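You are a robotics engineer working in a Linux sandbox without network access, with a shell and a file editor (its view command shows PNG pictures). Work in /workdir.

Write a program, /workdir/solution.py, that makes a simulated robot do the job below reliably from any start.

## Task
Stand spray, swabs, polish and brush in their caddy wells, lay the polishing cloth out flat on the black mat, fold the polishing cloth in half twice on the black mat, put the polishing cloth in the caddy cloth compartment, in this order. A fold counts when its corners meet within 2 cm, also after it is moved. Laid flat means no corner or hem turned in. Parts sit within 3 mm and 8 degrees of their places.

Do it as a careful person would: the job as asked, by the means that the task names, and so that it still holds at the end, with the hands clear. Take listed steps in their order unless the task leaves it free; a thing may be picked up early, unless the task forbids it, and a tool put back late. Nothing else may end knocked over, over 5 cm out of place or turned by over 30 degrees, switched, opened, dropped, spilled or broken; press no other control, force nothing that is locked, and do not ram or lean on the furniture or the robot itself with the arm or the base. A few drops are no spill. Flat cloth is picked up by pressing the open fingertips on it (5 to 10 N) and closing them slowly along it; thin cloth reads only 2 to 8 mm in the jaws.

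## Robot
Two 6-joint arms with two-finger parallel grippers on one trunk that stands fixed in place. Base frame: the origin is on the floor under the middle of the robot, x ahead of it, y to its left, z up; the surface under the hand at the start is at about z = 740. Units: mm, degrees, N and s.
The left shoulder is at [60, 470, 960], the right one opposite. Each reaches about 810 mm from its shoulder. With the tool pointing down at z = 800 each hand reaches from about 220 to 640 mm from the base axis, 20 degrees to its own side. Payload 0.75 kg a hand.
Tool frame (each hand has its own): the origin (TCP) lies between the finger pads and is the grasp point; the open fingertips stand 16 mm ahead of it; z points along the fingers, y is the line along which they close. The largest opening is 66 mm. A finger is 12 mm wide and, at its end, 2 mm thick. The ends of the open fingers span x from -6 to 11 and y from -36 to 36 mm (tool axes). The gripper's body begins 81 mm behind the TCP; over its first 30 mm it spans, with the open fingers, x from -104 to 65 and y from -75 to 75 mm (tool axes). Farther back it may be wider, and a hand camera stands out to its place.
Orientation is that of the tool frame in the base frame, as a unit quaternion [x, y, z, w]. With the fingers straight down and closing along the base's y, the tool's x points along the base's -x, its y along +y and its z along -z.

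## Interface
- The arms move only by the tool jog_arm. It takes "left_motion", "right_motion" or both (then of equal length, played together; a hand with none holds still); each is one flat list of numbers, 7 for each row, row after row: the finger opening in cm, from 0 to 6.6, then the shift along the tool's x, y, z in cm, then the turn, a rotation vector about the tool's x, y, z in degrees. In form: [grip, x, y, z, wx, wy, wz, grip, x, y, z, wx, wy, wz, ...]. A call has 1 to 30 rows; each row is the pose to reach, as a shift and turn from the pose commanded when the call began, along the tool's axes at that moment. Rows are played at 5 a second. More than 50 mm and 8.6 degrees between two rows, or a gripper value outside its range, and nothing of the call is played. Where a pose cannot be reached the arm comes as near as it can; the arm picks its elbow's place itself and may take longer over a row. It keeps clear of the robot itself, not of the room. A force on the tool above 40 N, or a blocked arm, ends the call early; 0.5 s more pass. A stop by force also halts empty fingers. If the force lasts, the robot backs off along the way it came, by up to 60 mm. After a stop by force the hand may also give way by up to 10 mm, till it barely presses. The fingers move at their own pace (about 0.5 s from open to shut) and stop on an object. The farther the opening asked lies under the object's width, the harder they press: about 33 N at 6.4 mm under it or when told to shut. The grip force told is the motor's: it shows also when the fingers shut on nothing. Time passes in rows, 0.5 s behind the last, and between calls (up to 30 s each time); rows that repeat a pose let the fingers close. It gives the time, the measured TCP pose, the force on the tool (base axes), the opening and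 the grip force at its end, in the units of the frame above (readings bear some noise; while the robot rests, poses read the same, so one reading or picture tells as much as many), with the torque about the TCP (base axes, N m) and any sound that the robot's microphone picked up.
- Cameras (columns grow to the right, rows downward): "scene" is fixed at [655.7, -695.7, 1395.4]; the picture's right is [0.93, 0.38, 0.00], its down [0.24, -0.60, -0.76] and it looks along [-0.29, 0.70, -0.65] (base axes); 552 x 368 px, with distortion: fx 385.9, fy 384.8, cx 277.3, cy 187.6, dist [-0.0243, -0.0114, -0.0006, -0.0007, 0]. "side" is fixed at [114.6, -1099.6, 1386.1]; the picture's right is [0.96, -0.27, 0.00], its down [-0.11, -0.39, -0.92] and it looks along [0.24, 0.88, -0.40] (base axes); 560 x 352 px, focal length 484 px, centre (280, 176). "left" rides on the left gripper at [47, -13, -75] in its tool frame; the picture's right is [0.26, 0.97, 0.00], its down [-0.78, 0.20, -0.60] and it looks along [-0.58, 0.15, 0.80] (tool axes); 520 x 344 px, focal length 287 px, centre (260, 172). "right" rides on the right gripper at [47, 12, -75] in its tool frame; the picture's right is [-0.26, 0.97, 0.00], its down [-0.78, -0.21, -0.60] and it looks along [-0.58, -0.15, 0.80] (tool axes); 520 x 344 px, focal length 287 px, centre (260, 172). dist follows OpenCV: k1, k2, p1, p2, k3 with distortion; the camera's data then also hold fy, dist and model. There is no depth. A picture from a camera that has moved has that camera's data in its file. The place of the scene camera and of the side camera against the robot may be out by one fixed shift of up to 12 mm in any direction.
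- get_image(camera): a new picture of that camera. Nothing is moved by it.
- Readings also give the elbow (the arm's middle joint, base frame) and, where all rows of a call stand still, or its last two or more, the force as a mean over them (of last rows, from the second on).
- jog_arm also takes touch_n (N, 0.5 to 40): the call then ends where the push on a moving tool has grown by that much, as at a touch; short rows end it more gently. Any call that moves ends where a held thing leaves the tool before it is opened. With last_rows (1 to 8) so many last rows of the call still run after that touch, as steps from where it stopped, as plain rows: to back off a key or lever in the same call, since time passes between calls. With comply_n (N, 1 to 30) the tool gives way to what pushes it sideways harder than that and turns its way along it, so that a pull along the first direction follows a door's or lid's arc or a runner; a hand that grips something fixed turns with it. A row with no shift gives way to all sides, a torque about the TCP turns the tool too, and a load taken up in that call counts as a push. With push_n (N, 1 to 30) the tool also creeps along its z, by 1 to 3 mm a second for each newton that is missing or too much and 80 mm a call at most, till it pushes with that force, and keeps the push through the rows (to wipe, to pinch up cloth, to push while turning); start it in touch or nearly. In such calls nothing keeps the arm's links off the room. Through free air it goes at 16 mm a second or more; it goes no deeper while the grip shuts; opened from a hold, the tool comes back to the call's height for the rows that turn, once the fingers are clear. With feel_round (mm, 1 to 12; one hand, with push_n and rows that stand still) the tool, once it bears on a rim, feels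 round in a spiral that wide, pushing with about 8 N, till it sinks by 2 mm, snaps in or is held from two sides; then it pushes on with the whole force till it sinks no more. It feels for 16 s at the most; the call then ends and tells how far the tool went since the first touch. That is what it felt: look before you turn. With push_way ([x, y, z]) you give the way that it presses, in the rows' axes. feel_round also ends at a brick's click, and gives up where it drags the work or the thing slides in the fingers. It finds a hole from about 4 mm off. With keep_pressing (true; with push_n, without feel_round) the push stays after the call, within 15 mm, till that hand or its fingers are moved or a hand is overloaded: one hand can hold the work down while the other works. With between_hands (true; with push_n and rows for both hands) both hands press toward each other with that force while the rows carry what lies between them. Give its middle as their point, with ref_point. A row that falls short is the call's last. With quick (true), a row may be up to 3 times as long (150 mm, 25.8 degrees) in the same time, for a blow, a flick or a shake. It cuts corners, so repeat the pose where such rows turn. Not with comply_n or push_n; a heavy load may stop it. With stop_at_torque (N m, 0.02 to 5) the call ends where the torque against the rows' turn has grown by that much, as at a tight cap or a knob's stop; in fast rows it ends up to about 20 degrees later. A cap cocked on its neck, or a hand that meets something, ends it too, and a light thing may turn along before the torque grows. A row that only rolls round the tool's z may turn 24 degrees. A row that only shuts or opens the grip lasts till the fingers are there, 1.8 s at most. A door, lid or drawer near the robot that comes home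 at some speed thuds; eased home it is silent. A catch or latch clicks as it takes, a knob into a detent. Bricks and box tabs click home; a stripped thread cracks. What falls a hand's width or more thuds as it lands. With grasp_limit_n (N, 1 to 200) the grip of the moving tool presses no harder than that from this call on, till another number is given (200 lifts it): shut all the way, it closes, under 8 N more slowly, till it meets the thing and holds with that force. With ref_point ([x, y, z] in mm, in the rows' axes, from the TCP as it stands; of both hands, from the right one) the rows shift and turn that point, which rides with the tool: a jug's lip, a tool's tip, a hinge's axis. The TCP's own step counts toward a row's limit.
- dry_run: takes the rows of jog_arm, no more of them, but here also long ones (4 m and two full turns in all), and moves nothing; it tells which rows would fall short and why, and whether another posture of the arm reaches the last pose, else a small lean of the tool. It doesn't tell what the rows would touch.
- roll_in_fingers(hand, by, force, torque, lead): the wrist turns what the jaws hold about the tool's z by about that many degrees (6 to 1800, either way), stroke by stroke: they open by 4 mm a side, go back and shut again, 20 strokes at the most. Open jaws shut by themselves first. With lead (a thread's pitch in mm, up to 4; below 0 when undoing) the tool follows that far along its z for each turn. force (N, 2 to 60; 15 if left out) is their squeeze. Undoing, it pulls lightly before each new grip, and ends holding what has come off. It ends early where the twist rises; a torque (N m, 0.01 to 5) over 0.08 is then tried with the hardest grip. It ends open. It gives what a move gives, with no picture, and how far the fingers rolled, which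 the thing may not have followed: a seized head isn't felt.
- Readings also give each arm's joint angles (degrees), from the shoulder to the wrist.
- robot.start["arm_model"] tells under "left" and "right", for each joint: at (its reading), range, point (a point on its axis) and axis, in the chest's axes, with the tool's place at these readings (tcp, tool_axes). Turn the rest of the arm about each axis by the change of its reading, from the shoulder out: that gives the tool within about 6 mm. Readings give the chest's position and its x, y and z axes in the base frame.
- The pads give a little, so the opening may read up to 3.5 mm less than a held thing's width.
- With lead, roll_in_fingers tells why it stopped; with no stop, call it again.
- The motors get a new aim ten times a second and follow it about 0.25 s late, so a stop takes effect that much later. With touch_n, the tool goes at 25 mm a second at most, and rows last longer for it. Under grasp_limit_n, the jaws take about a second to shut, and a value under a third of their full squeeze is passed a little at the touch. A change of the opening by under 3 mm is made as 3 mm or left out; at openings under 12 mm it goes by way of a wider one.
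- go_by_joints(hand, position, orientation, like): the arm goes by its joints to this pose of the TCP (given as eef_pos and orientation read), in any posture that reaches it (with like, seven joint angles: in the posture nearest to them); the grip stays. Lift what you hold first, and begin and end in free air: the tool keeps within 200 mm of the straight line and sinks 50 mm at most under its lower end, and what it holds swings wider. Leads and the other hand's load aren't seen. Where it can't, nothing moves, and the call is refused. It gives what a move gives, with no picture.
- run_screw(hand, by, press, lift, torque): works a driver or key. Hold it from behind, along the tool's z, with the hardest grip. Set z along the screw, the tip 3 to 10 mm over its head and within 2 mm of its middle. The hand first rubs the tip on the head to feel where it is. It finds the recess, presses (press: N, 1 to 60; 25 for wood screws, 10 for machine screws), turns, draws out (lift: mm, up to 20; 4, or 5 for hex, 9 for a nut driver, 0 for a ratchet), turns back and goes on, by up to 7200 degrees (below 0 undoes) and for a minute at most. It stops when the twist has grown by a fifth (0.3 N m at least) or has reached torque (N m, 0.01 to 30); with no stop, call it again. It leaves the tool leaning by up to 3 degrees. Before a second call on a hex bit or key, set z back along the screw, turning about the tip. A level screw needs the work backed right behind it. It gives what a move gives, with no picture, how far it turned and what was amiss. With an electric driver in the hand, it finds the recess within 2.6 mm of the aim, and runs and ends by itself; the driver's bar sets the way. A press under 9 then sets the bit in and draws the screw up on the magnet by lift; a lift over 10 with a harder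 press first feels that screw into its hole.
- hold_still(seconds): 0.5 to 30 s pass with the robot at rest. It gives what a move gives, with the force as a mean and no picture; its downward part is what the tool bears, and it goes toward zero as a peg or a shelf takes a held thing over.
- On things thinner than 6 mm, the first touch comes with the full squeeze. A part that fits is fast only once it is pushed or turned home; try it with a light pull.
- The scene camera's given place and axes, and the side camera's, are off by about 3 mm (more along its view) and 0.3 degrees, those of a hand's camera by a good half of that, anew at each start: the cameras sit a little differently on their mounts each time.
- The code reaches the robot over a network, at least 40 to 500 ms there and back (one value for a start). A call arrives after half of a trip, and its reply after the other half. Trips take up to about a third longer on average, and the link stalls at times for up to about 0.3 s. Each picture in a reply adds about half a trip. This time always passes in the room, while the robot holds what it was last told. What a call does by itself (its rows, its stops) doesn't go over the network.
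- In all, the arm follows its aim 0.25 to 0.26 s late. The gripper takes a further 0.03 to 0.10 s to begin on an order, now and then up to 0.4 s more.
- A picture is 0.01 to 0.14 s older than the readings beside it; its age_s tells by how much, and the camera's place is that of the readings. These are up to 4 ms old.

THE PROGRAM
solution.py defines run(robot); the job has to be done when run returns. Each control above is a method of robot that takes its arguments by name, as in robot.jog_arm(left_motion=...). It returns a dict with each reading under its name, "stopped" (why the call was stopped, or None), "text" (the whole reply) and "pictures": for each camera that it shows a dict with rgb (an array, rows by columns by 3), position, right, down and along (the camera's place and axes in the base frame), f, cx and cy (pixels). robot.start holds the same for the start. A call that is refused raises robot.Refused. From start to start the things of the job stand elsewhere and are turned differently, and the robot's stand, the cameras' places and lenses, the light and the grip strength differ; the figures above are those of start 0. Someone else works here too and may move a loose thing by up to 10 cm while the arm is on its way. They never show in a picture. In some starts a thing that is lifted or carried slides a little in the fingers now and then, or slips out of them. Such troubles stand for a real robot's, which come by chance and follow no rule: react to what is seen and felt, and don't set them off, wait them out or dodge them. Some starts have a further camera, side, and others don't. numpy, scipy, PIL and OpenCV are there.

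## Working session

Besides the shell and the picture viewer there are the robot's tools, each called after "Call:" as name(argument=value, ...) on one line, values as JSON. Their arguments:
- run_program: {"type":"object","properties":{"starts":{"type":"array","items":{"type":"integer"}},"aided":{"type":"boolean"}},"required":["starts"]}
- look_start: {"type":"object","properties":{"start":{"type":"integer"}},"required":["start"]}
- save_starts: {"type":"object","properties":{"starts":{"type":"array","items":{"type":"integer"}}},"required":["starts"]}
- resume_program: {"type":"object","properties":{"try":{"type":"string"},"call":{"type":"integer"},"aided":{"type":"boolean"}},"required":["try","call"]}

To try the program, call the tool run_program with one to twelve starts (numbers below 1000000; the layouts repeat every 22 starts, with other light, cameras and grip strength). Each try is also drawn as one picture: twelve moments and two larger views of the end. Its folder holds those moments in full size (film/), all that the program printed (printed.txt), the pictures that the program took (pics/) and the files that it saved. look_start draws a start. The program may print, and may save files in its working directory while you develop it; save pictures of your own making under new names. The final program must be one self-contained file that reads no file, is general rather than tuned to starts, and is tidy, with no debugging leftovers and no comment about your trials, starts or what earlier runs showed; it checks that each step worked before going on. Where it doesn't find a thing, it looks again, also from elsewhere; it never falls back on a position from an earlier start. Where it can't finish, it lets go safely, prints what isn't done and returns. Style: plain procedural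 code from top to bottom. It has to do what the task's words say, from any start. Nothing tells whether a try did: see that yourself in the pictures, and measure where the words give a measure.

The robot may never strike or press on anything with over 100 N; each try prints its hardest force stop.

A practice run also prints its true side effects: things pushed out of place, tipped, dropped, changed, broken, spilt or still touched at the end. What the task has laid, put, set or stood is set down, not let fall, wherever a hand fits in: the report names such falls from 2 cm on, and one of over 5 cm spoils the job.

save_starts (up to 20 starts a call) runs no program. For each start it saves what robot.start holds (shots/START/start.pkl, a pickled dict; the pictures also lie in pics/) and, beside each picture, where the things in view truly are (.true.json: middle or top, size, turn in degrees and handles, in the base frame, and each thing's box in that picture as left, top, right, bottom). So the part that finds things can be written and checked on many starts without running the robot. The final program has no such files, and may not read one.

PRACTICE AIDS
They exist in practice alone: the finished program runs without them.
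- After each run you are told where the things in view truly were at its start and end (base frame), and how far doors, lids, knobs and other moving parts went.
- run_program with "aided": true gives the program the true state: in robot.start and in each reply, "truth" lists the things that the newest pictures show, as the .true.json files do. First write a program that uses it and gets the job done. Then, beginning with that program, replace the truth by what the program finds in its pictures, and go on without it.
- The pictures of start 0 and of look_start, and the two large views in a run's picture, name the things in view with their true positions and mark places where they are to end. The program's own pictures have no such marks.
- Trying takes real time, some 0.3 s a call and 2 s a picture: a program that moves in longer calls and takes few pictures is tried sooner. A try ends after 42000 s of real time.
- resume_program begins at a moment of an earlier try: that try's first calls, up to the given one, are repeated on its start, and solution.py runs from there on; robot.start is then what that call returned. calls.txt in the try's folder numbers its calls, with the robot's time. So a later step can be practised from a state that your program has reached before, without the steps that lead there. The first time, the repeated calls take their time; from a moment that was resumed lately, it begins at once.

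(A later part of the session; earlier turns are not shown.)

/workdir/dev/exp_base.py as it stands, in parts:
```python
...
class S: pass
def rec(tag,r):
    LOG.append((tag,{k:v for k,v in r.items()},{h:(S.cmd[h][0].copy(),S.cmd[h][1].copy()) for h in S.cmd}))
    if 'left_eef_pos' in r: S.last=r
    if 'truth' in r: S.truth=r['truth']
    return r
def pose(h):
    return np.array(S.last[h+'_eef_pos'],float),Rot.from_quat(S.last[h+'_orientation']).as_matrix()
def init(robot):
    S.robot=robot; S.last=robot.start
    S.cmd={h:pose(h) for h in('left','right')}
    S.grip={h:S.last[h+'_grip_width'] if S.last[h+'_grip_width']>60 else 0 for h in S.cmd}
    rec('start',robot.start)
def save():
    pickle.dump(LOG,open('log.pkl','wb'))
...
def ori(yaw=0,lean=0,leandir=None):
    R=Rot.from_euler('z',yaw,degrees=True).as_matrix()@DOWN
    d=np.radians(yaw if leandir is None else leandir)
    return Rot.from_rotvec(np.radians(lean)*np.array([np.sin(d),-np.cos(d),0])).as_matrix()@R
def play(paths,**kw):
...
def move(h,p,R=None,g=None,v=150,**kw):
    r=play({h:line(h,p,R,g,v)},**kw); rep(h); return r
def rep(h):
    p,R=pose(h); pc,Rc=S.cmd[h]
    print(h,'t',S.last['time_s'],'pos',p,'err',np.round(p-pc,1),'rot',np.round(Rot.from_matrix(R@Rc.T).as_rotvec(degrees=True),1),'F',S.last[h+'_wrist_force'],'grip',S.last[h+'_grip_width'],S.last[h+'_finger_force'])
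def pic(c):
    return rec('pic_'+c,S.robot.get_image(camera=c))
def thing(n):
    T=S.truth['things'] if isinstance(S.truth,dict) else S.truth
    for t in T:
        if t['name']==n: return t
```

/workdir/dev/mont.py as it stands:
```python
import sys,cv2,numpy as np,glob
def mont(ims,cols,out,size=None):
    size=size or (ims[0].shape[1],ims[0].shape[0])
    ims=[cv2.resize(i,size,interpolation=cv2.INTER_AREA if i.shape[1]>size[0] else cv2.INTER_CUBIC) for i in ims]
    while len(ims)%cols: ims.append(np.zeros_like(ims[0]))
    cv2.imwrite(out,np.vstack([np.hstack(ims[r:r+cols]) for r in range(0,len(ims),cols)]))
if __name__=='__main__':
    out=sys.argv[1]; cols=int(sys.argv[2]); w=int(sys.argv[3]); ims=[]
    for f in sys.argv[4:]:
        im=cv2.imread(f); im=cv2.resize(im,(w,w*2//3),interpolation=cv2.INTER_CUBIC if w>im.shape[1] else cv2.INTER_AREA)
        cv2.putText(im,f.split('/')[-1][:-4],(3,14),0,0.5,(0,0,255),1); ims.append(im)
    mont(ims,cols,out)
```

View /workdir/view/m.png

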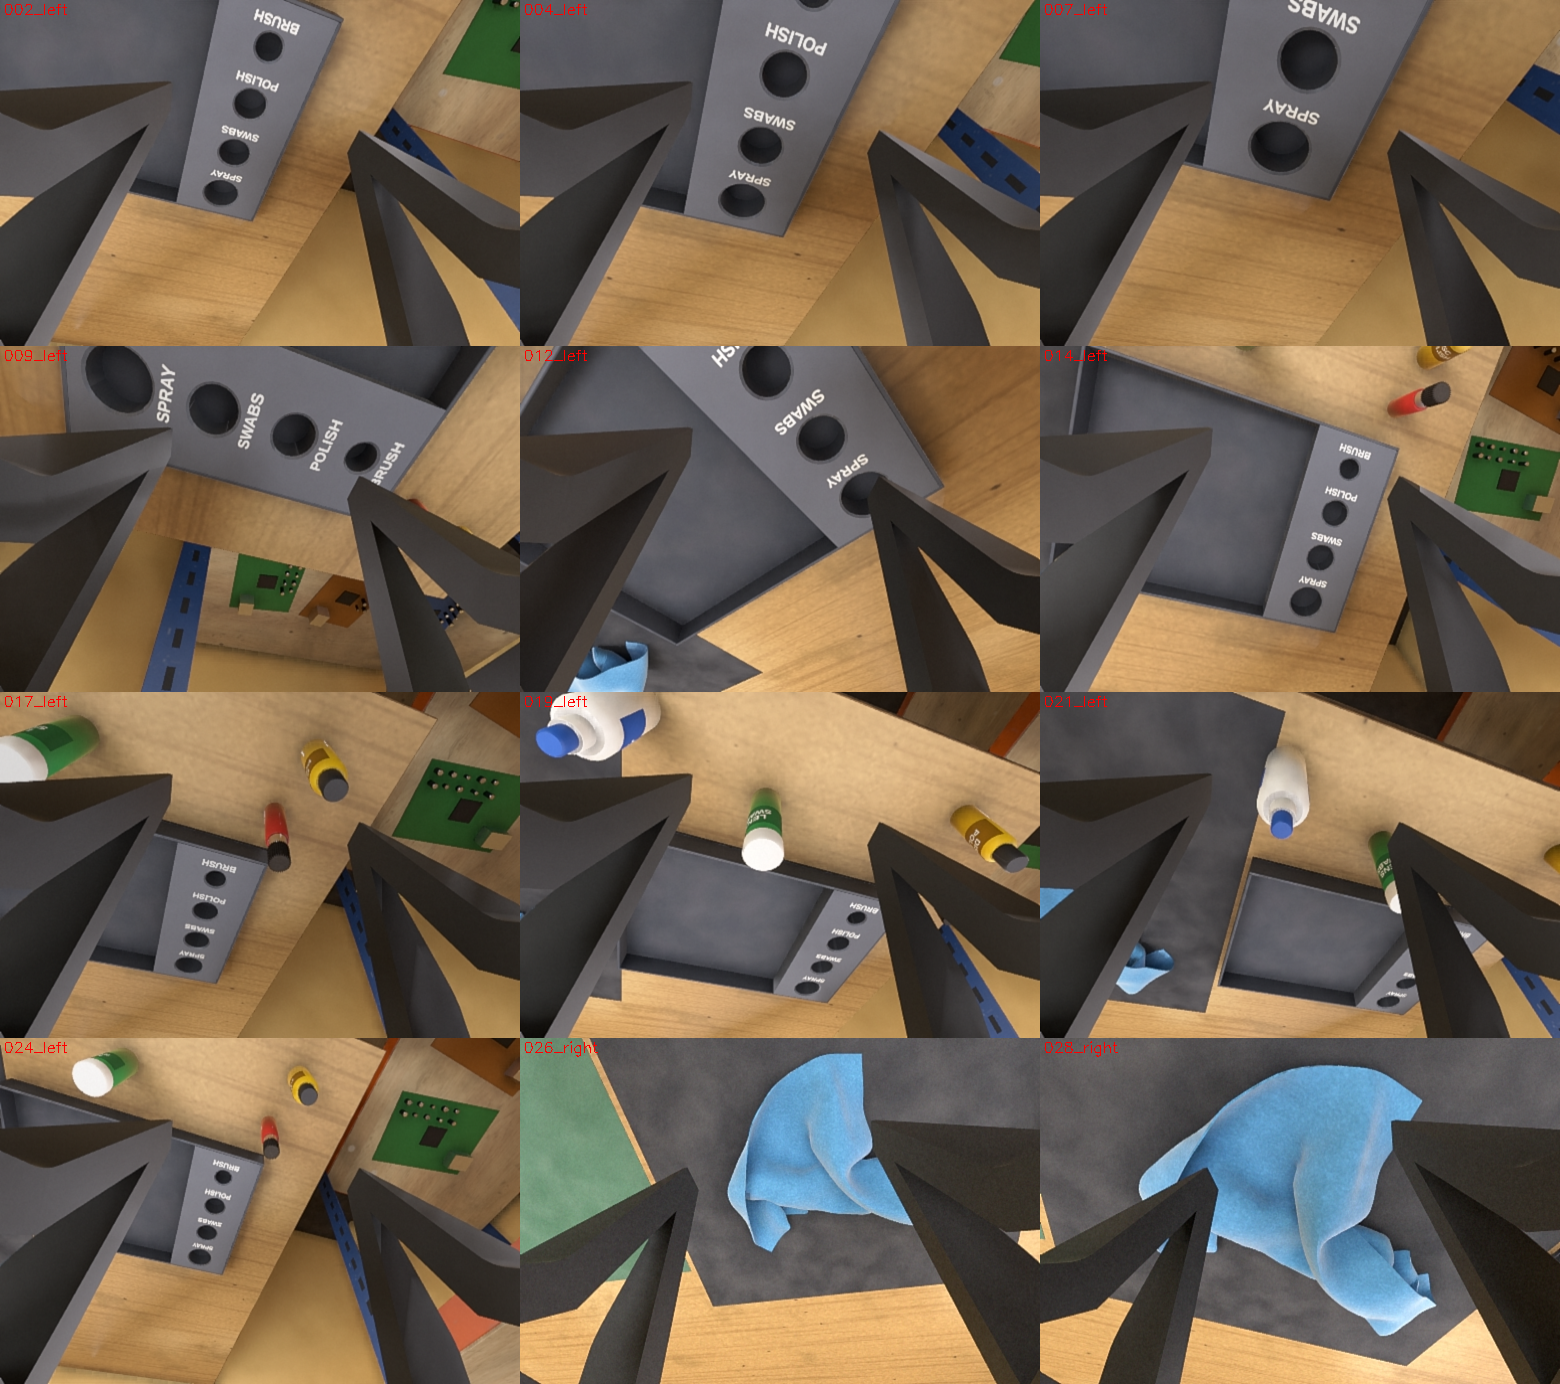

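```bash
cd /workdir; python3 -c "
import cv2,numpy as np
d='runs/003_start0/pics/'
a=cv2.resize(cv2.imread(d+'014_left.png')[60:310,180:400],None,fx=4,fy=4,interpolation=cv2.INTER_CUBIC)
b=cv2.resize(cv2.imread(d+'007_left.png')[0:250,160:380],None,fx=4,fy=4,interpolation=cv2.INTER_CUBIC)
cv2.imwrite('view/m.png',np.clip(np.hstack([a,b])*1.4,0,255).astype(np.uint8))"
```

```text
(no output)
```

View /workdir/view/m.png

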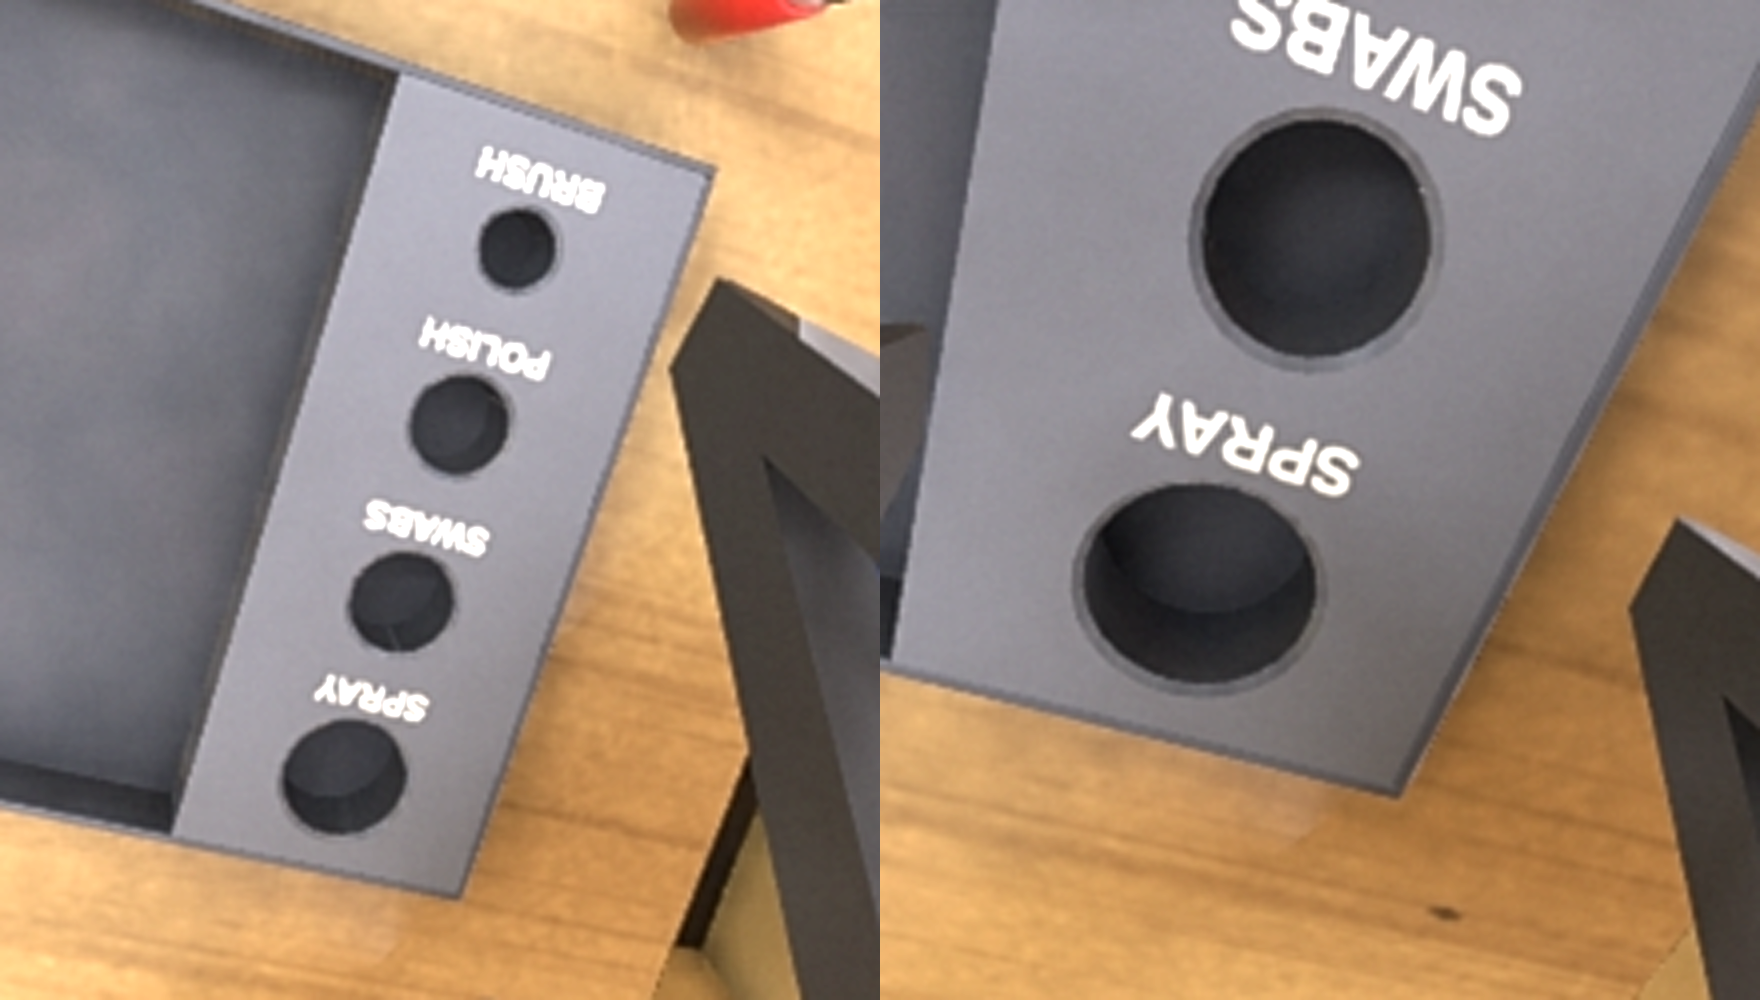

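```bash
cd /workdir; cat >> dev/exp_base.py <<'EOF'
def cloth():
    t=thing('polishing cloth')
    if t: print('   cloth',t['own_corners'],t['lies_open'],t['top_z'])
    return t
def sync(h):
    S.cmd[h]=pose(h)
def pinch(h,xy,R,op=40,F=7,n=8):
    tip=np.array([xy[0],xy[1],741.])
    p=tip-16*R[:,2]
    move(h,p+[0,0,60],R,op); move(h,p+[0,0,15],R,op,v=80); pic(h)
    p0,_=S.cmd[h]; way=[float(x) for x in R.T@[0,0,-1]]
    r=play({h:[(p0,R,op)]*8},push_n=F,push_way=way); rep(h); print([l for l in r['text'].split('\n') if not l.startswith(('left_','right_','chest'))])
    r=play({h:[(p0,R,op*(1-k/n)) for k in range(1,n+1)]+[(p0,R,0)]*2},push_n=F,push_way=way); rep(h); print([l for l in r['text'].split('\n') if not l.startswith(('left_','right_','chest'))])
    S.cmd[h]=(pose(h)[0]-[0,0,5],R); pic(h)
EOF
cat > dev/e2.py <<'EOF'
def run(robot):
    t0=time.time()
    init(robot); c=cloth()
    move('left',[380,300,1000],ori(-60,30))
    pinch('right',np.array(c['own_corners'][3][:2])+[15,-15],ori(45)); cloth(); print(time.time()-t0)
    p,R=S.cmd['right']
    move('right',p+[0,0,60],v=80); pic('right'); pic('scene'); cloth(); print(time.time()-t0)
    move('right',[470,-60,1000],ori(45,30)); pic('scene'); cloth()
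    move('right',[470,-60,1200],ori(45,70)); robot.hold_still(seconds=1); pic('scene'); pic('side'); pic('left');pic('right'); cloth(); print(time.time()-t0)
    move('right',[600,-60,1150],ori(45,70))
    move('right',[300,-120,800],ori(45,0),v=120); pic('scene'); cloth()
    move('right',[290,-120,765],ori(45,0),v=120); move('right',[290,-120,765],g=50); move('right',[290,-120,950],g=66);pic('scene');pic('right'); cloth()
    print(time.time()-t0)
    save()
EOF
cat dev/exp_base.py dev/e2.py > solution.py
```

```text
(no output)
```

Call:
run_program(starts=[22], aided=true)

```text
start 22: the program ran to its end; ended at 31 s after 26 calls; force stops 0; side effects: none; picture: runs/004_start22/film.png
truly, at the start (base frame, mm): spray bottle middle [293.0, 143.0, 791.0], turned 93.0 degrees; swab tube middle [340.0, 249.0, 781.0], turned -36.0 degrees; polish bottle middle [308.0, 427.0, 777.0], turned 44.0 degrees; lens brush middle [363.0, 410.0, 780.0], turned -122.0 degrees; polishing cloth middle [544.0, -66.0, 756.0], its own corners [[564.0, 45.0, 741.0], [556.0, -48.0, 741.0], [621.0, -171.0, 745.0], [433.0, -35.0, 741.0]], 31% lying open; black mat top [479.0, -76.0, 740.0], turned -93.0 degrees; caddy cloth compartment top [495.0, 229.0, 744.0], turned -93.0 degrees; disc care caddy middle [497.0, 269.0, 753.0], turned -93.0 degrees
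truly, at the end (base frame, mm): spray bottle middle [293.0, 143.0, 791.0], turned 93.0 degrees; swab tube middle [340.0, 249.0, 781.0], turned -36.0 degrees; polish bottle middle [308.0, 427.0, 777.0], turned 44.0 degrees; lens brush middle [363.0, 410.0, 780.0], turned -122.0 degrees; polishing cloth middle [437.0, -86.0, 750.0], its own corners [[478.0, 27.0, 741.0], [553.0, -59.0, 741.0], [543.0, -77.0, 745.0], [297.0, -150.0, 743.0]], 34% lying open; black mat top [479.0, -76.0, 740.0], turned -93.0 degrees; caddy cloth compartment top [495.0, 229.0, 744.0], turned -93.0 degrees; disc care caddy middle [497.0, 269.0, 753.0], turned -93.0 degrees
741.0], [556.0, -48.0, 741.0], [621.0, -171.0, 745.0], [433.0, -35.0, 741.0]] 0.31 789.0
left t 2.4 pos [380.5 297.7 998.9] err [ 0.5 -2.3 -1.1] rot [0.5 0.3 0.1] F [8.5, -4.5, 1.6] grip 65.9 0.2
right t 4.9 pos [445.7 -48.4 820.7] err [-2.3  1.6  3.7] rot [-0.1  0.2 -0.3] F [-11.1, -11.8, 0.6] grip 39.9 0.1
right t 6.1 pos [447.9 -45.3 778. ] err [-0.1  4.7  6. ] rot [ 0.6 -0.4 -0.1] F [2.1, 1.6, 3.4] grip 39.9 0.1
right t 8.3 pos [448.9 -43.4 761.2] err [  0.9   6.6 -10.8] rot [ 1.  -0.7  0. ] F [-5.5, -5.4, 10.6] grip 39.9 0.0
['time_s: 8.3', "right joints allow a turn about the tool's z of: [170.0, -170.0]"]
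right t 12.9 pos [451.1 -42.4 760.2] err [  3.1   7.6 -11.8] rot [ 1.3 -0.8  0.2] F [1.3, 1.3, 8.9] grip 2.1 21.7
['time_s: 12.9', "right joints allow a turn about the tool's z of: [170.0, -170.0]"]
   cloth [[564.0, 45.0, 741.0], [556.0, -48.0, 741.0], [621.0, -171.0, 744.0], [445.0, -46.0, 740.0]] 0.31 788.0
38.611860036849976
right t 14.3 pos [443.4 -51.3 791.2] err [ -7.7  -8.9 -24. ] rot [-1.   1.3  0.2] F [1.2, 0.9, -4.3] grip 2.1 20.7
   cloth [[564.0, 45.0, 741.0], [556.0, -48.0, 741.0], [621.0, -172.0, 744.0], [434.0, -54.0, 768.0]] 0.31 786.0
46.35773801803589
right t 16.4 pos [466.9 -66.7 982.8] err [ -3.1  -6.7 -17.2] rot [-0.4  1.   0.2] F [7.7, 10.0, 0.7] grip 2.1 20.8
   cloth [[558.0, 41.0, 745.0], [555.0, -48.0, 741.0], [460.0, -229.0, 741.0], [464.0, -58.0, 958.0]] 0.26 976.0
right t 18.5 pos [ 469.1  -68.4 1180.8] err [ -0.9  -8.4 -19.2] rot [-0.7  1.  -0.1] F [6.8, 4.4, 0.3] grip 2.1 21.0
   cloth [[543.0, 9.0, 949.0], [449.0, -77.0, 808.0], [518.0, -66.0, 893.0], [471.0, -44.0, 1163.0]] 0.12 1187.0
73.7064368724823
right t 22.1 pos [ 595.   -69.2 1139.3] err [ -5.   -9.2 -10.7] rot [-0.   0.8  0.1] F [-11.6, -6.9, -3.9] grip 2.1 20.6
right t 26.8 pos [ 300.3 -126.8  796.7] err [ 0.3 -6.8 -3.3] rot [ 0.8 -0.5 -0.1] F [-0.6, -2.1, 2.5] grip 2.1 21.0
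   cloth [[491.0, 23.0, 741.0], [554.0, -59.0, 741.0], [543.0, -88.0, 745.0], [294.0, -130.0, 771.0]] 0.33 784.0
right t 27.8 pos [ 290.9 -122.9  763.9] err [ 0.9 -2.9 -1.1] rot [ 0.8 -0.4 -0.2] F [1.9, 0.9, 3.3] grip 2.1 20.7
right t 28.8 pos [ 290.6 -123.3  762.2] err [ 0.6 -3.3 -2.8] rot [ 1.  -0.7 -0.2] F [1.4, 0.4, 3.9] grip 50.4 0.2
right t 30.8 pos [ 286.3 -132.6  934. ] err [ -3.7 -12.6 -16. ] rot [-0.9  0.6 -0.3] F [0.2, 0.3, -3.6] grip 65.9 0.1
   cloth [[478.0, 27.0, 741.0], [553.0, -59.0, 741.0], [543.0, -77.0, 745.0], [297.0, -150.0, 743.0]] 0.34 772.0
118.06133532524109
```

```bash
cd /workdir; python3 dev/mont.py view/m.png 3 520 $(ls runs/004_start22/pics/*.png | tail -n +5)
```

```text
(no output)
```

View /workdir/view/m.png

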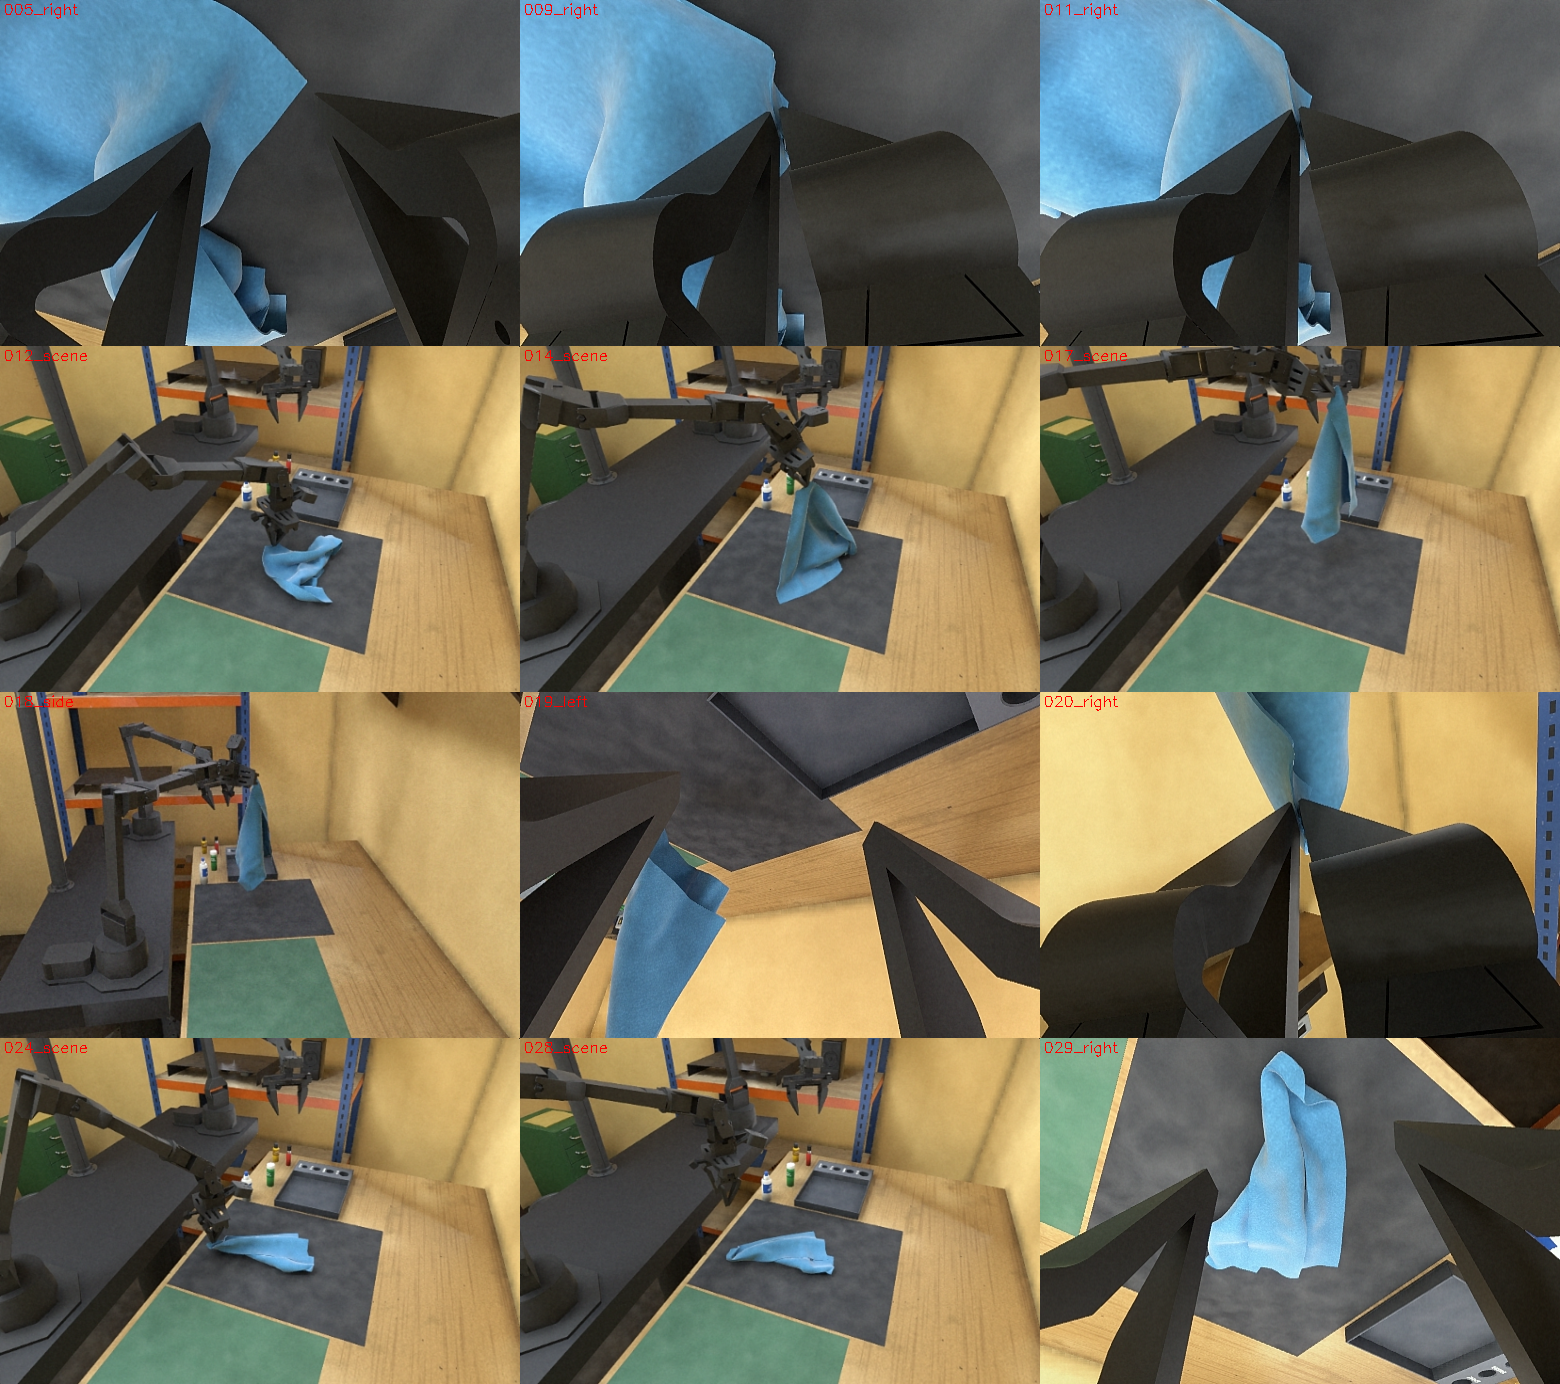

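```bash
cd /workdir; cat > dev/e3.py <<'EOF'
SH={'left':np.array([60,470,960.]),'right':np.array([60,-470,960.])}
def reach(h,p,R): return np.linalg.norm(np.array(p)-200*R[:,2]-SH[h])
def run(robot):
    t0=time.time()
    init(robot)
    rng=np.random.default_rng(1)
    move('right',[300,-380,1020],ori(0))
    for h in('left','right'):
        n=0
        while n<22:
            if h=='left': p=np.array([rng.uniform(270,560),rng.uniform(-120,400),rng.uniform(900,1020)])
            else: p=np.array([rng.uniform(270,620),rng.uniform(-300,50),rng.uniform(880,1020)])
            d=p-SH[h]; az=np.degrees(np.arctan2(d[1],d[0]))
            R=ori(az+rng.uniform(-50,50),rng.uniform(-25,35),az+rng.uniform(-20,20))
            if not 330<reach(h,p,R)<580: continue
            cam=p+R@[47,0,-75]; al=R@[-.58,0,.8]; q=cam+al*(740-cam[2])/al[2]
            if al[2]>-0.5 or not(330<q[0]<680 and -280<q[1]<380): continue
            n+=1; move(h,p,R,v=200); 
            if n%4==0: rec('hold',robot.hold_still(seconds=1))
            pic(h)
        if h=='left': move('left',[300,400,1020],ori(0))
    move('right',[300,-380,1020],ori(0)); pic('scene')
    for g in (50,40,32,24,16,8,0):
        play({'left':[(*S.cmd['left'],g)]*3,'right':[(*S.cmd['right'],g)]*3}); rep('left'); pic('left'); pic('right')
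    print(time.time()-t0)
    save()
EOF
cat dev/exp_base.py dev/e3.py > solution.py
```

```text
(no output)
```

Call:
run_program(starts=[1,3,5,12], aided=true)

```text
start 1: the program ran to its end; ended at 133 s after 123 calls; force stops 0; side effects: none; picture: runs/005_start1/film.png
truly, at the start (base frame, mm): spray bottle middle [348.0, 228.0, 791.0], turned -140.0 degrees; swab tube middle [366.0, 93.0, 781.0], turned 29.0 degrees; polish bottle middle [323.0, 313.0, 777.0], turned 102.0 degrees; lens brush middle [309.0, 402.0, 780.0], turned -59.0 degrees; polishing cloth middle [595.0, -124.0, 753.0], its own corners [[610.0, -9.0, 741.0], [605.0, -108.0, 741.0], [635.0, -265.0, 741.0], [472.0, -119.0, 741.0]], 35% lying open; black mat top [494.0, -73.0, 740.0], turned -94.0 degrees; caddy cloth compartment top [515.0, 232.0, 744.0], turned -94.0 degrees; disc care caddy middle [517.0, 271.0, 753.0], turned -94.0 degrees
truly, at the end (base frame, mm): spray bottle middle [348.0, 228.0, 791.0], turned -140.0 degrees; swab tube middle [366.0, 93.0, 781.0], turned 29.0 degrees; polish bottle middle [323.0, 313.0, 777.0], turned 102.0 degrees; lens brush middle [309.0, 402.0, 780.0], turned -59.0 degrees; polishing cloth middle [595.0, -124.0, 753.0], its own corners [[610.0, -9.0, 741.0], [605.0, -108.0, 741.0], [635.0, -265.0, 741.0], [472.0, -119.0, 741.0]], 35% lying open; black mat top [494.0, -73.0, 740.0], turned -94.0 degrees; caddy cloth compartment top [515.0, 232.0, 744.0], turned -94.0 degrees; disc care caddy middle [517.0, 271.0, 753.0], turned -94.0 degrees
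-164.   955.1] err [-2.5 -1.   0.4] rot [ 0.4 -0.4  0.8] F [-6.3, -7.5, -2.2] grip 66.0 0.1
right t 85.3 pos [ 308.  -162.   896.9] err [ 1.6  0.2 -2.3] rot [-0.2  0.2 -0.9] F [5.0, 6.7, -1.4] grip 66.0 0.0
right t 87.4 pos [ 516.1 -107.9  941.5] err [-4.5 -2.7  2.3] rot [ 0.3  0.5 -0.5] F [-8.5, -6.3, -1.1] grip 66.0 0.1
right t 89.7 pos [ 283.  -240.5  923.2] err [ 5.9  1.8 -0.3] rot [ 0.4 -0.3  0.2] F [5.9, 4.5, -2.0] grip 66.0 0.0
right t 93.9 pos [ 342.1 -109.7  988.5] err [-0.5 -6.3 -0.4] rot [ 0.   0.  -0.9] F [-4.5, -5.7, -1.1] grip 66.0 0.2
right t 96.2 pos [ 319.6 -150.   959.5] err [1.3 1.5 4.6] rot [ 0.6 -0.8  0.5] F [1.0, 1.7, 2.3] grip 66.0 0.0
right t 97.9 pos [412.3 -61.7 927.2] err [-2.5 -2.1  1.1] rot [ 0.   0.6 -0.3] F [-7.4, -7.9, -0.3] grip 66.0 0.1
right t 99.6 pos [333.5 -14.4 923.2] err [ 1.5 -2.3  1.2] rot [ 0.  -0.6 -0.3] F [-7.3, -11.0, -2.0] grip 66.0 0.1
right t 103.7 pos [ 451.4 -252.3  948.5] err [ 0.2  2.7 -5. ] rot [0.1 1.1 0.2] F [9.8, 4.6, -0.6] grip 66.0 0.0
right t 105.9 pos [ 355.5 -287.2  985.3] err [ 2.7  0.5 -2.5] rot [ 0.6  0.2 -1. ] F [8.3, 4.0, 0.9] grip 66.0 0.1
right t 108.4 pos [ 392.  -270.6  969.5] err [ 0.3  0.4 -1.5] rot [0.6 0.5 0.1] F [7.1, 3.3, 0.5] grip 66.0 0.1
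right t 110.5 pos [ 304.8 -116.3 1002.9] err [-1.1  0.3  3.1] rot [ 0.3 -0.5 -0.6] F [-7.3, -9.5, -2.8] grip 66.0 0.1
right t 114.2 pos [345.8 -88.  949.5] err [-0.8  2.2 -4.7] rot [-0.4  0.7 -0.1] F [6.1, 10.3, -0.3] grip 66.0 0.1
right t 115.5 pos [ 344.3 -125.6  891.9] err [-1.8  0.4 -1.8] rot [-0.6  0.4 -0.1] F [5.5, 8.1, -2.7] grip 66.0 0.1
right t 118.5 pos [ 295.9 -377.6 1014.8] err [-4.1  2.4 -5.2] rot [0.8 0.6 0.3] F [0.8, -0.5, -4.4] grip 66.0 0.1
left t 120.6 pos [ 301.2  400.2 1020.2] err [1.2 0.2 0.2] rot [-0.1 -0.3  0.1] F [2.5, -1.5, 1.4] grip 50.0 0.1
left t 122.6 pos [ 301.5  400.3 1020. ] err [1.5 0.3 0. ] rot [-0.1 -0.3  0.1] F [5.7, -3.4, 2.2] grip 40.0 0.0
left t 124.5 pos [ 300.6  400.8 1020.2] err [0.6 0.8 0.2] rot [ 0.  -0.2  0.1] F [3.6, -2.3, 0.2] grip 32.0 0.1
left t 126.5 pos [ 300.6  401.  1020.2] err [0.6 1.  0.2] rot [ 0.1 -0.2  0.1] F [4.5, -1.9, 1.2] grip 24.0 0.0
left t 128.5 pos [ 300.7  401.2 1020.2] err [0.7 1.2 0.2] rot [ 0.1 -0.2  0.1] F [4.8, -2.0, 0.9] grip 16.0 0.0
left t 130.5 pos [ 301.2  400.3 1020.8] err [1.2 0.3 0.8] rot [-0.1 -0.5  0. ] F [4.7, -2.9, 1.8] grip 8.0 0.1
left t 132.8 pos [ 301.   400.6 1020.8] err [1.  0.6 0.8] rot [-0.1 -0.3  0. ] F [2.3, -2.0, 1.0] grip 0.0 25.3
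161.27183961868286

start 3: the program ran to its end; ended at 138 s after 123 calls; force stops 0; side effects: none; picture: runs/005_start3/film.png
truly, at the start (base frame, mm): spray bottle middle [476.0, 131.0, 791.0], turned -110.0 degrees; swab tube middle [308.0, 480.0, 781.0], turned 131.0 degrees; polish bottle middle [293.0, 324.0, 777.0], turned -52.0 degrees; lens brush middle [290.0, 372.0, 780.0], turned -68.0 degrees; polishing cloth middle [533.0, -57.0, 752.0], its own corners [[483.0, 46.0, 741.0], [538.0, -20.0, 741.0], [672.0, -137.0, 741.0], [425.0, -104.0, 743.0]], 38% lying open; black mat top [498.0, -31.0, 740.0], turned -85.0 degrees; caddy cloth compartment top [474.0, 273.0, 744.0], turned -85.0 degrees; disc care caddy middle [471.0, 312.0, 753.0], turned -85.0 degrees
truly, at the end (base frame, mm): spray bottle middle [476.0, 131.0, 791.0], turned -110.0 degrees; swab tube middle [308.0, 480.0, 781.0], turned 131.0 degrees; polish bottle middle [293.0, 324.0, 777.0], turned -52.0 degrees; lens brush middle [290.0, 372.0, 780.0], turned -68.0 degrees; polishing cloth middle [533.0, -57.0, 752.0], its own corners [[483.0, 46.0, 741.0], [538.0, -20.0, 741.0], [672.0, -137.0, 741.0], [425.0, -104.0, 743.0]], 38% lying open; black mat top [498.0, -31.0, 740.0], turned -85.0 degrees; caddy cloth compartment top [474.0, 273.0, 744.0], turned -85.0 degrees; disc care caddy middle [471.0, 312.0, 753.0], turned -85.0 degrees
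2.6 -1.4  2.1] rot [ 0.5 -0.   0.7] F [-6.6, -7.1, -2.5] grip 66.0 0.1
right t 88.7 pos [ 308.3 -162.1  897.1] err [ 1.9  0.1 -2.1] rot [ 0.   0.2 -0.5] F [5.5, 7.7, -2.8] grip 66.0 0.1
right t 91.0 pos [ 515.5 -104.8  941.1] err [-5.1  0.4  1.9] rot [ 0.5  0.3 -0.2] F [-8.5, -6.9, -1.1] grip 66.0 0.1
right t 93.4 pos [ 278.8 -239.9  925.1] err [1.7 2.4 1.6] rot [ 0.5 -0.2  0.1] F [6.1, 4.8, -1.3] grip 66.0 0.1
right t 97.5 pos [ 341.4 -108.2  990.2] err [-1.2 -4.8  1.3] rot [ 0.3  0.1 -0.8] F [-4.6, -7.3, -1.6] grip 66.0 0.0
right t 100.0 pos [ 317.4 -149.1  959.3] err [-0.9  2.4  4.4] rot [ 0.8 -0.4  0.6] F [1.9, 3.3, 2.4] grip 66.0 0.1
right t 101.9 pos [408.9 -62.5 928. ] err [-5.9 -2.9  1.9] rot [ 0.3  0.3 -0.6] F [-5.3, -8.0, -1.5] grip 66.0 0.0
right t 103.7 pos [331.6 -14.8 924.2] err [-0.4 -2.7  2.2] rot [ 0.3 -0.2 -0.2] F [-7.9, -12.2, -1.9] grip 66.0 0.0
right t 107.8 pos [ 449.4 -253.   945.7] err [-1.8  2.  -7.8] rot [0.3 0.8 0.5] F [9.1, 4.8, -0.2] grip 66.0 0.1
right t 109.9 pos [ 356.8 -287.5  984.4] err [ 4.   0.2 -3.4] rot [ 0.8  0.3 -0.8] F [9.1, 5.0, 0.1] grip 66.0 0.2
right t 112.5 pos [ 391.7 -270.4  968.6] err [ 0.   0.6 -2.4] rot [0.7 0.7 0.3] F [8.3, 3.6, 0.3] grip 66.0 0.0
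right t 114.6 pos [ 304.2 -119.7 1002.4] err [-1.7 -3.1  2.6] rot [ 0.4 -0.7 -0.5] F [-7.9, -9.8, -2.7] grip 66.0 0.1
right t 118.3 pos [344.7 -89.5 951. ] err [-1.9  0.7 -3.2] rot [-0.4  0.7 -0.2] F [7.2, 9.1, -0.2] grip 66.0 0.0
right t 119.7 pos [ 345.5 -125.   891.6] err [-0.6  1.  -2.1] rot [-0.4  0.6  0.3] F [6.0, 6.6, -3.1] grip 66.0 0.1
right t 122.8 pos [ 295.5 -377.  1014.4] err [-4.5  3.  -5.6] rot [1.  0.7 0.6] F [-0.1, -0.3, -4.5] grip 66.0 0.2
left t 124.7 pos [ 300.6  399.5 1020.2] err [ 0.6 -0.5  0.2] rot [-0.1 -0.3 -0.2] F [6.0, -2.5, 2.5] grip 50.0 0.0
left t 126.7 pos [ 300.1  399.8 1020.2] err [ 0.1 -0.2  0.2] rot [-0.1 -0.1 -0.2] F [4.4, -0.6, 1.1] grip 40.0 0.0
left t 128.9 pos [ 300.4  399.7 1020.4] err [ 0.4 -0.3  0.4] rot [-0.1 -0.3 -0.2] F [5.8, -2.6, 2.9] grip 32.0 0.1
left t 131.0 pos [ 300.5  399.8 1020.4] err [ 0.5 -0.2  0.4] rot [-0.1 -0.3 -0.2] F [5.3, -0.5, 2.4] grip 24.0 0.1
left t 133.2 pos [ 300.5  399.9 1020.4] err [ 0.5 -0.1  0.4] rot [ 0.  -0.3 -0.2] F [4.5, -0.6, 3.4] grip 16.0 0.1
left t 135.1 pos [ 300.5  400.  1020.4] err [0.5 0.  0.4] rot [ 0.  -0.3 -0.2] F [4.9, -0.9, 2.6] grip 8.0 0.1
left t 137.1 pos [ 300.6  399.9 1020.8] err [ 0.6 -0.1  0.8] rot [ 0.  -0.3 -0.2] F [5.1, -1.5, 3.0] grip 0.0 25.4
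163.08074617385864

start 5: the program ran to its end; ended at 115 s after 123 calls; force stops 0; side effects: none; picture: runs/005_start5/film.png
truly, at the start (base frame, mm): spray bottle middle [334.0, 16.0, 791.0], turned 15.0 degrees; swab tube middle [288.0, 275.0, 781.0], turned -70.0 degrees; polish bottle middle [366.0, 105.0, 777.0], turned 125.0 degrees; lens brush middle [316.0, 476.0, 780.0], turned -75.0 degrees; polishing cloth middle [453.0, -148.0, 754.0], its own corners [[407.0, -35.0, 741.0], [458.0, -112.0, 741.0], [595.0, -231.0, 741.0], [347.0, -209.0, 741.0]], 36% lying open; black mat top [413.0, -41.0, 740.0], turned -92.0 degrees; caddy cloth compartment top [422.0, 264.0, 744.0], turned -92.0 degrees; disc care caddy middle [424.0, 304.0, 753.0], turned -92.0 degrees
truly, at the end (base frame, mm): spray bottle middle [334.0, 16.0, 791.0], turned 15.0 degrees; swab tube middle [288.0, 275.0, 781.0], turned -70.0 degrees; polish bottle middle [366.0, 105.0, 777.0], turned 125.0 degrees; lens brush middle [316.0, 476.0, 780.0], turned -75.0 degrees; polishing cloth middle [453.0, -148.0, 754.0], its own corners [[407.0, -35.0, 741.0], [458.0, -112.0, 741.0], [595.0, -231.0, 741.0], [347.0, -209.0, 741.0]], 36% lying open; black mat top [413.0, -41.0, 740.0], turned -92.0 degrees; caddy cloth compartment top [422.0, 264.0, 744.0], turned -92.0 degrees; disc care caddy middle [424.0, 304.0, 753.0], turned -92.0 degrees
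r [-1.7 -1.1  2.4] rot [ 0.2 -0.3  0.9] F [-7.7, -7.3, -1.4] grip 66.0 0.1
right t 75.8 pos [ 308.7 -161.9  898.3] err [ 2.3  0.3 -0.9] rot [-0.1  0.1 -0.7] F [6.1, 7.0, -0.9] grip 66.0 0.0
right t 77.7 pos [ 517.1 -107.4  940.9] err [-3.5 -2.2  1.7] rot [ 0.3  0.6 -0.4] F [-10.4, -7.4, -1.4] grip 66.0 0.1
right t 79.7 pos [ 280.5 -241.6  924.3] err [3.4 0.7 0.8] rot [ 0.6 -0.4  0.1] F [6.3, 5.1, -0.8] grip 66.0 0.1
right t 83.3 pos [ 341.5 -108.8  987.3] err [-1.1 -5.4 -1.6] rot [ 0.2  0.4 -1. ] F [-4.5, -7.1, -2.4] grip 66.0 0.1
right t 85.4 pos [ 318.2 -148.7  960.2] err [-0.1  2.8  5.3] rot [ 0.5 -0.9  0.9] F [-0.7, 0.8, 3.5] grip 66.0 0.0
right t 86.8 pos [411.5 -59.8 927.3] err [-3.3 -0.2  1.2] rot [ 0.2  0.5 -0.3] F [-8.0, -9.3, -1.0] grip 66.0 0.1
right t 88.3 pos [334.2 -13.5 922.2] err [ 2.2 -1.4  0.2] rot [-0.1 -0.5 -0.5] F [-8.0, -14.4, -2.3] grip 66.0 0.0
right t 91.9 pos [ 451.3 -253.5  947.4] err [ 0.1  1.5 -6.1] rot [0.3 0.5 0.1] F [9.7, 5.7, 0.8] grip 66.0 0.1
right t 93.7 pos [ 355.9 -287.8  985. ] err [ 3.1 -0.1 -2.8] rot [ 0.5  0.3 -0.9] F [8.4, 4.5, 0.5] grip 66.0 0.1
right t 96.0 pos [ 393.5 -271.   969. ] err [ 1.8  0.  -2. ] rot [0.6 0.5 0.2] F [8.7, 2.7, 1.1] grip 66.0 0.1
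right t 97.8 pos [ 305.8 -119.9 1001.9] err [-0.1 -3.3  2.1] rot [ 0.  -0.6 -0.7] F [-9.5, -10.5, -3.6] grip 66.0 0.1
right t 101.1 pos [345.7 -88.2 951.9] err [-0.9  2.  -2.3] rot [-0.5  0.8 -0.2] F [5.7, 10.0, -0.1] grip 66.0 0.0
right t 102.1 pos [ 346.6 -123.3  890.8] err [ 0.5  2.7 -2.9] rot [-0.8  0.5  0.1] F [5.8, 7.9, -2.7] grip 66.0 0.1
right t 104.8 pos [ 297.7 -379.9 1014. ] err [-2.3  0.1 -6. ] rot [0.9 0.8 0.5] F [-0.3, -0.1, -5.1] grip 66.0 0.0
left t 106.2 pos [ 302.   398.  1018.5] err [ 2.  -2.  -1.5] rot [-0.1  0.  -0.1] F [4.9, -2.4, 0.0] grip 50.0 0.2
left t 107.8 pos [ 301.9  398.3 1018.5] err [ 1.9 -1.7 -1.5] rot [-0.1  0.1 -0.1] F [4.1, -2.7, 1.2] grip 40.0 0.0
left t 109.1 pos [ 301.7  398.5 1018.5] err [ 1.7 -1.5 -1.5] rot [-0.2  0.1 -0.1] F [5.0, -2.1, 1.8] grip 32.0 0.0
left t 110.7 pos [ 302.1  399.5 1018.7] err [ 2.1 -0.5 -1.3] rot [-0.   0.1 -0.1] F [4.2, 0.3, 0.7] grip 24.0 0.0
left t 112.0 pos [ 301.9  399.3 1018.7] err [ 1.9 -0.7 -1.3] rot [-0.   0.1 -0.1] F [3.0, -0.7, 0.1] grip 15.9 0.0
left t 113.5 pos [ 302.3  398.2 1019.2] err [ 2.3 -1.8 -0.8] rot [-0.3 -0.2 -0.1] F [6.0, -2.8, 2.6] grip 8.0 0.1
left t 115.2 pos [ 302.   398.  1018.9] err [ 2.  -2.  -1.1] rot [-0.3 -0.1 -0.1] F [5.7, -2.3, 1.8] grip 0.0 26.0
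142.148193359375

start 12: the program ran to its end; ended at 171 s after 123 calls; force stops 0; side effects: none; picture: runs/005_start12/film.png
truly, at the start (base frame, mm): spray bottle middle [338.0, 296.0, 791.0], turned -32.0 degrees; swab tube middle [366.0, -94.0, 781.0], turned -118.0 degrees; polish bottle middle [346.0, 166.0, 777.0], turned 159.0 degrees; lens brush middle [361.0, 237.0, 780.0], turned -106.0 degrees; polishing cloth middle [467.0, -124.0, 755.0], its own corners [[441.0, -15.0, 741.0], [472.0, -101.0, 741.0], [580.0, -206.0, 741.0], [351.0, -170.0, 741.0]], 32% lying open; black mat top [471.0, -124.0, 740.0], turned -97.0 degrees; caddy cloth compartment top [508.0, 179.0, 744.0], turned -97.0 degrees; disc care caddy middle [513.0, 219.0, 753.0], turned -97.0 degrees
truly, at the end (base frame, mm): spray bottle middle [338.0, 296.0, 791.0], turned -32.0 degrees; swab tube middle [366.0, -94.0, 781.0], turned -118.0 degrees; polish bottle middle [346.0, 166.0, 777.0], turned 159.0 degrees; lens brush middle [361.0, 237.0, 780.0], turned -106.0 degrees; polishing cloth middle [467.0, -124.0, 755.0], its own corners [[441.0, -15.0, 741.0], [472.0, -101.0, 741.0], [580.0, -206.0, 741.0], [351.0, -170.0, 741.0]], 32% lying open; black mat top [471.0, -124.0, 740.0], turned -97.0 degrees; caddy cloth compartment top [508.0, 179.0, 744.0], turned -97.0 degrees; disc care caddy middle [513.0, 219.0, 753.0], turned -97.0 degrees; speaker middle [398.0, 826.0, 1028.0], turned -7.0 degrees
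1.2] rot [ 0.3 -0.2  0.9] F [-8.0, -6.6, -2.6] grip 66.0 0.1
right t 107.5 pos [ 308.9 -161.3  898. ] err [ 2.5  0.9 -1.2] rot [-0.1  0.1 -0.8] F [6.0, 6.2, -1.1] grip 66.0 0.0
right t 110.3 pos [ 516.5 -106.3  938.7] err [-4.1 -1.1 -0.5] rot [ 0.1  0.6 -0.1] F [-10.5, -7.9, -1.0] grip 66.0 0.1
right t 113.2 pos [ 282.3 -240.3  923.5] err [ 5.2  2.  -0. ] rot [ 0.4 -0.4  0.1] F [5.3, 5.7, -0.3] grip 66.0 0.0
right t 118.0 pos [ 341.7 -108.4  989.4] err [-0.9 -5.   0.5] rot [-0.2  0.2 -0.8] F [-4.3, -7.2, -2.2] grip 66.0 0.1
right t 121.0 pos [ 317.5 -148.6  960.2] err [-0.8  2.9  5.3] rot [ 0.7 -0.7  0.6] F [1.6, 1.3, 2.6] grip 66.0 0.1
right t 123.2 pos [410.7 -60.4 928.3] err [-4.1 -0.8  2.2] rot [-0.1  0.4 -0.2] F [-7.0, -7.9, -1.9] grip 66.0 0.0
right t 125.8 pos [333.9 -13.3 924.4] err [ 1.9 -1.2  2.4] rot [-0.1 -0.4 -0.6] F [-8.8, -13.2, -2.2] grip 66.0 0.1
right t 130.6 pos [ 451.2 -253.9  949.8] err [-0.   1.1 -3.7] rot [0.2 0.4 0.2] F [9.7, 5.3, 0.5] grip 66.0 0.0
right t 133.3 pos [ 355.8 -286.4  985.7] err [ 3.   1.3 -2.1] rot [ 0.6  0.1 -0.5] F [8.3, 6.1, 1.1] grip 66.0 0.0
right t 136.5 pos [ 392.7 -271.8  969.4] err [ 1.  -0.8 -1.6] rot [0.5 0.5 0. ] F [8.5, 3.4, 2.0] grip 66.0 0.2
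right t 139.2 pos [ 304.  -118.6 1002.3] err [-1.9 -2.   2.5] rot [ 0.1 -0.5 -0.3] F [-7.9, -10.8, -3.7] grip 66.0 0.1
right t 143.7 pos [345.  -88.  950.6] err [-1.6  2.2 -3.6] rot [-0.7  0.7  0.2] F [6.7, 10.0, 0.5] grip 66.0 0.1
right t 145.7 pos [ 346.4 -124.8  891.2] err [ 0.3  1.2 -2.5] rot [-0.3  0.4 -0.1] F [6.6, 6.7, -2.2] grip 66.0 0.1
right t 149.3 pos [ 297.  -380.2 1015.7] err [-3.  -0.2 -4.3] rot [0.7 0.7 0.3] F [-0.1, 0.5, -4.0] grip 66.0 0.0
left t 151.7 pos [ 299.7  399.4 1019.3] err [-0.3 -0.6 -0.7] rot [-0.8 -0.2 -0.1] F [3.1, -1.9, 0.4] grip 50.0 0.1
left t 154.6 pos [ 300.1  399.5 1019.3] err [ 0.1 -0.5 -0.7] rot [-0.8 -0.3 -0.3] F [5.6, -2.8, 3.1] grip 40.0 0.0
left t 157.3 pos [ 299.7  399.8 1019.3] err [-0.3 -0.2 -0.7] rot [-0.7 -0.2 -0.3] F [3.0, -2.9, 0.5] grip 32.0 0.1
left t 160.3 pos [ 300.1  399.6 1019.3] err [ 0.1 -0.4 -0.7] rot [-0.8 -0.3 -0.3] F [6.0, -1.8, 0.7] grip 24.0 0.0
left t 163.3 pos [ 300.1  399.7 1019.3] err [ 0.1 -0.3 -0.7] rot [-0.8 -0.3  0.1] F [5.1, -2.2, 3.5] grip 16.0 0.1
left t 166.4 pos [ 299.8  399.7 1019.2] err [-0.2 -0.3 -0.8] rot [-0.8 -0.5  0.1] F [6.1, -2.3, 3.1] grip 8.0 0.0
left t 169.5 pos [ 299.5  399.8 1019.4] err [-0.5 -0.2 -0.6] rot [-0.7 -0.3  0.1] F [4.5, -1.9, 2.7] grip 0.0 26.1
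185.84632420539856
```

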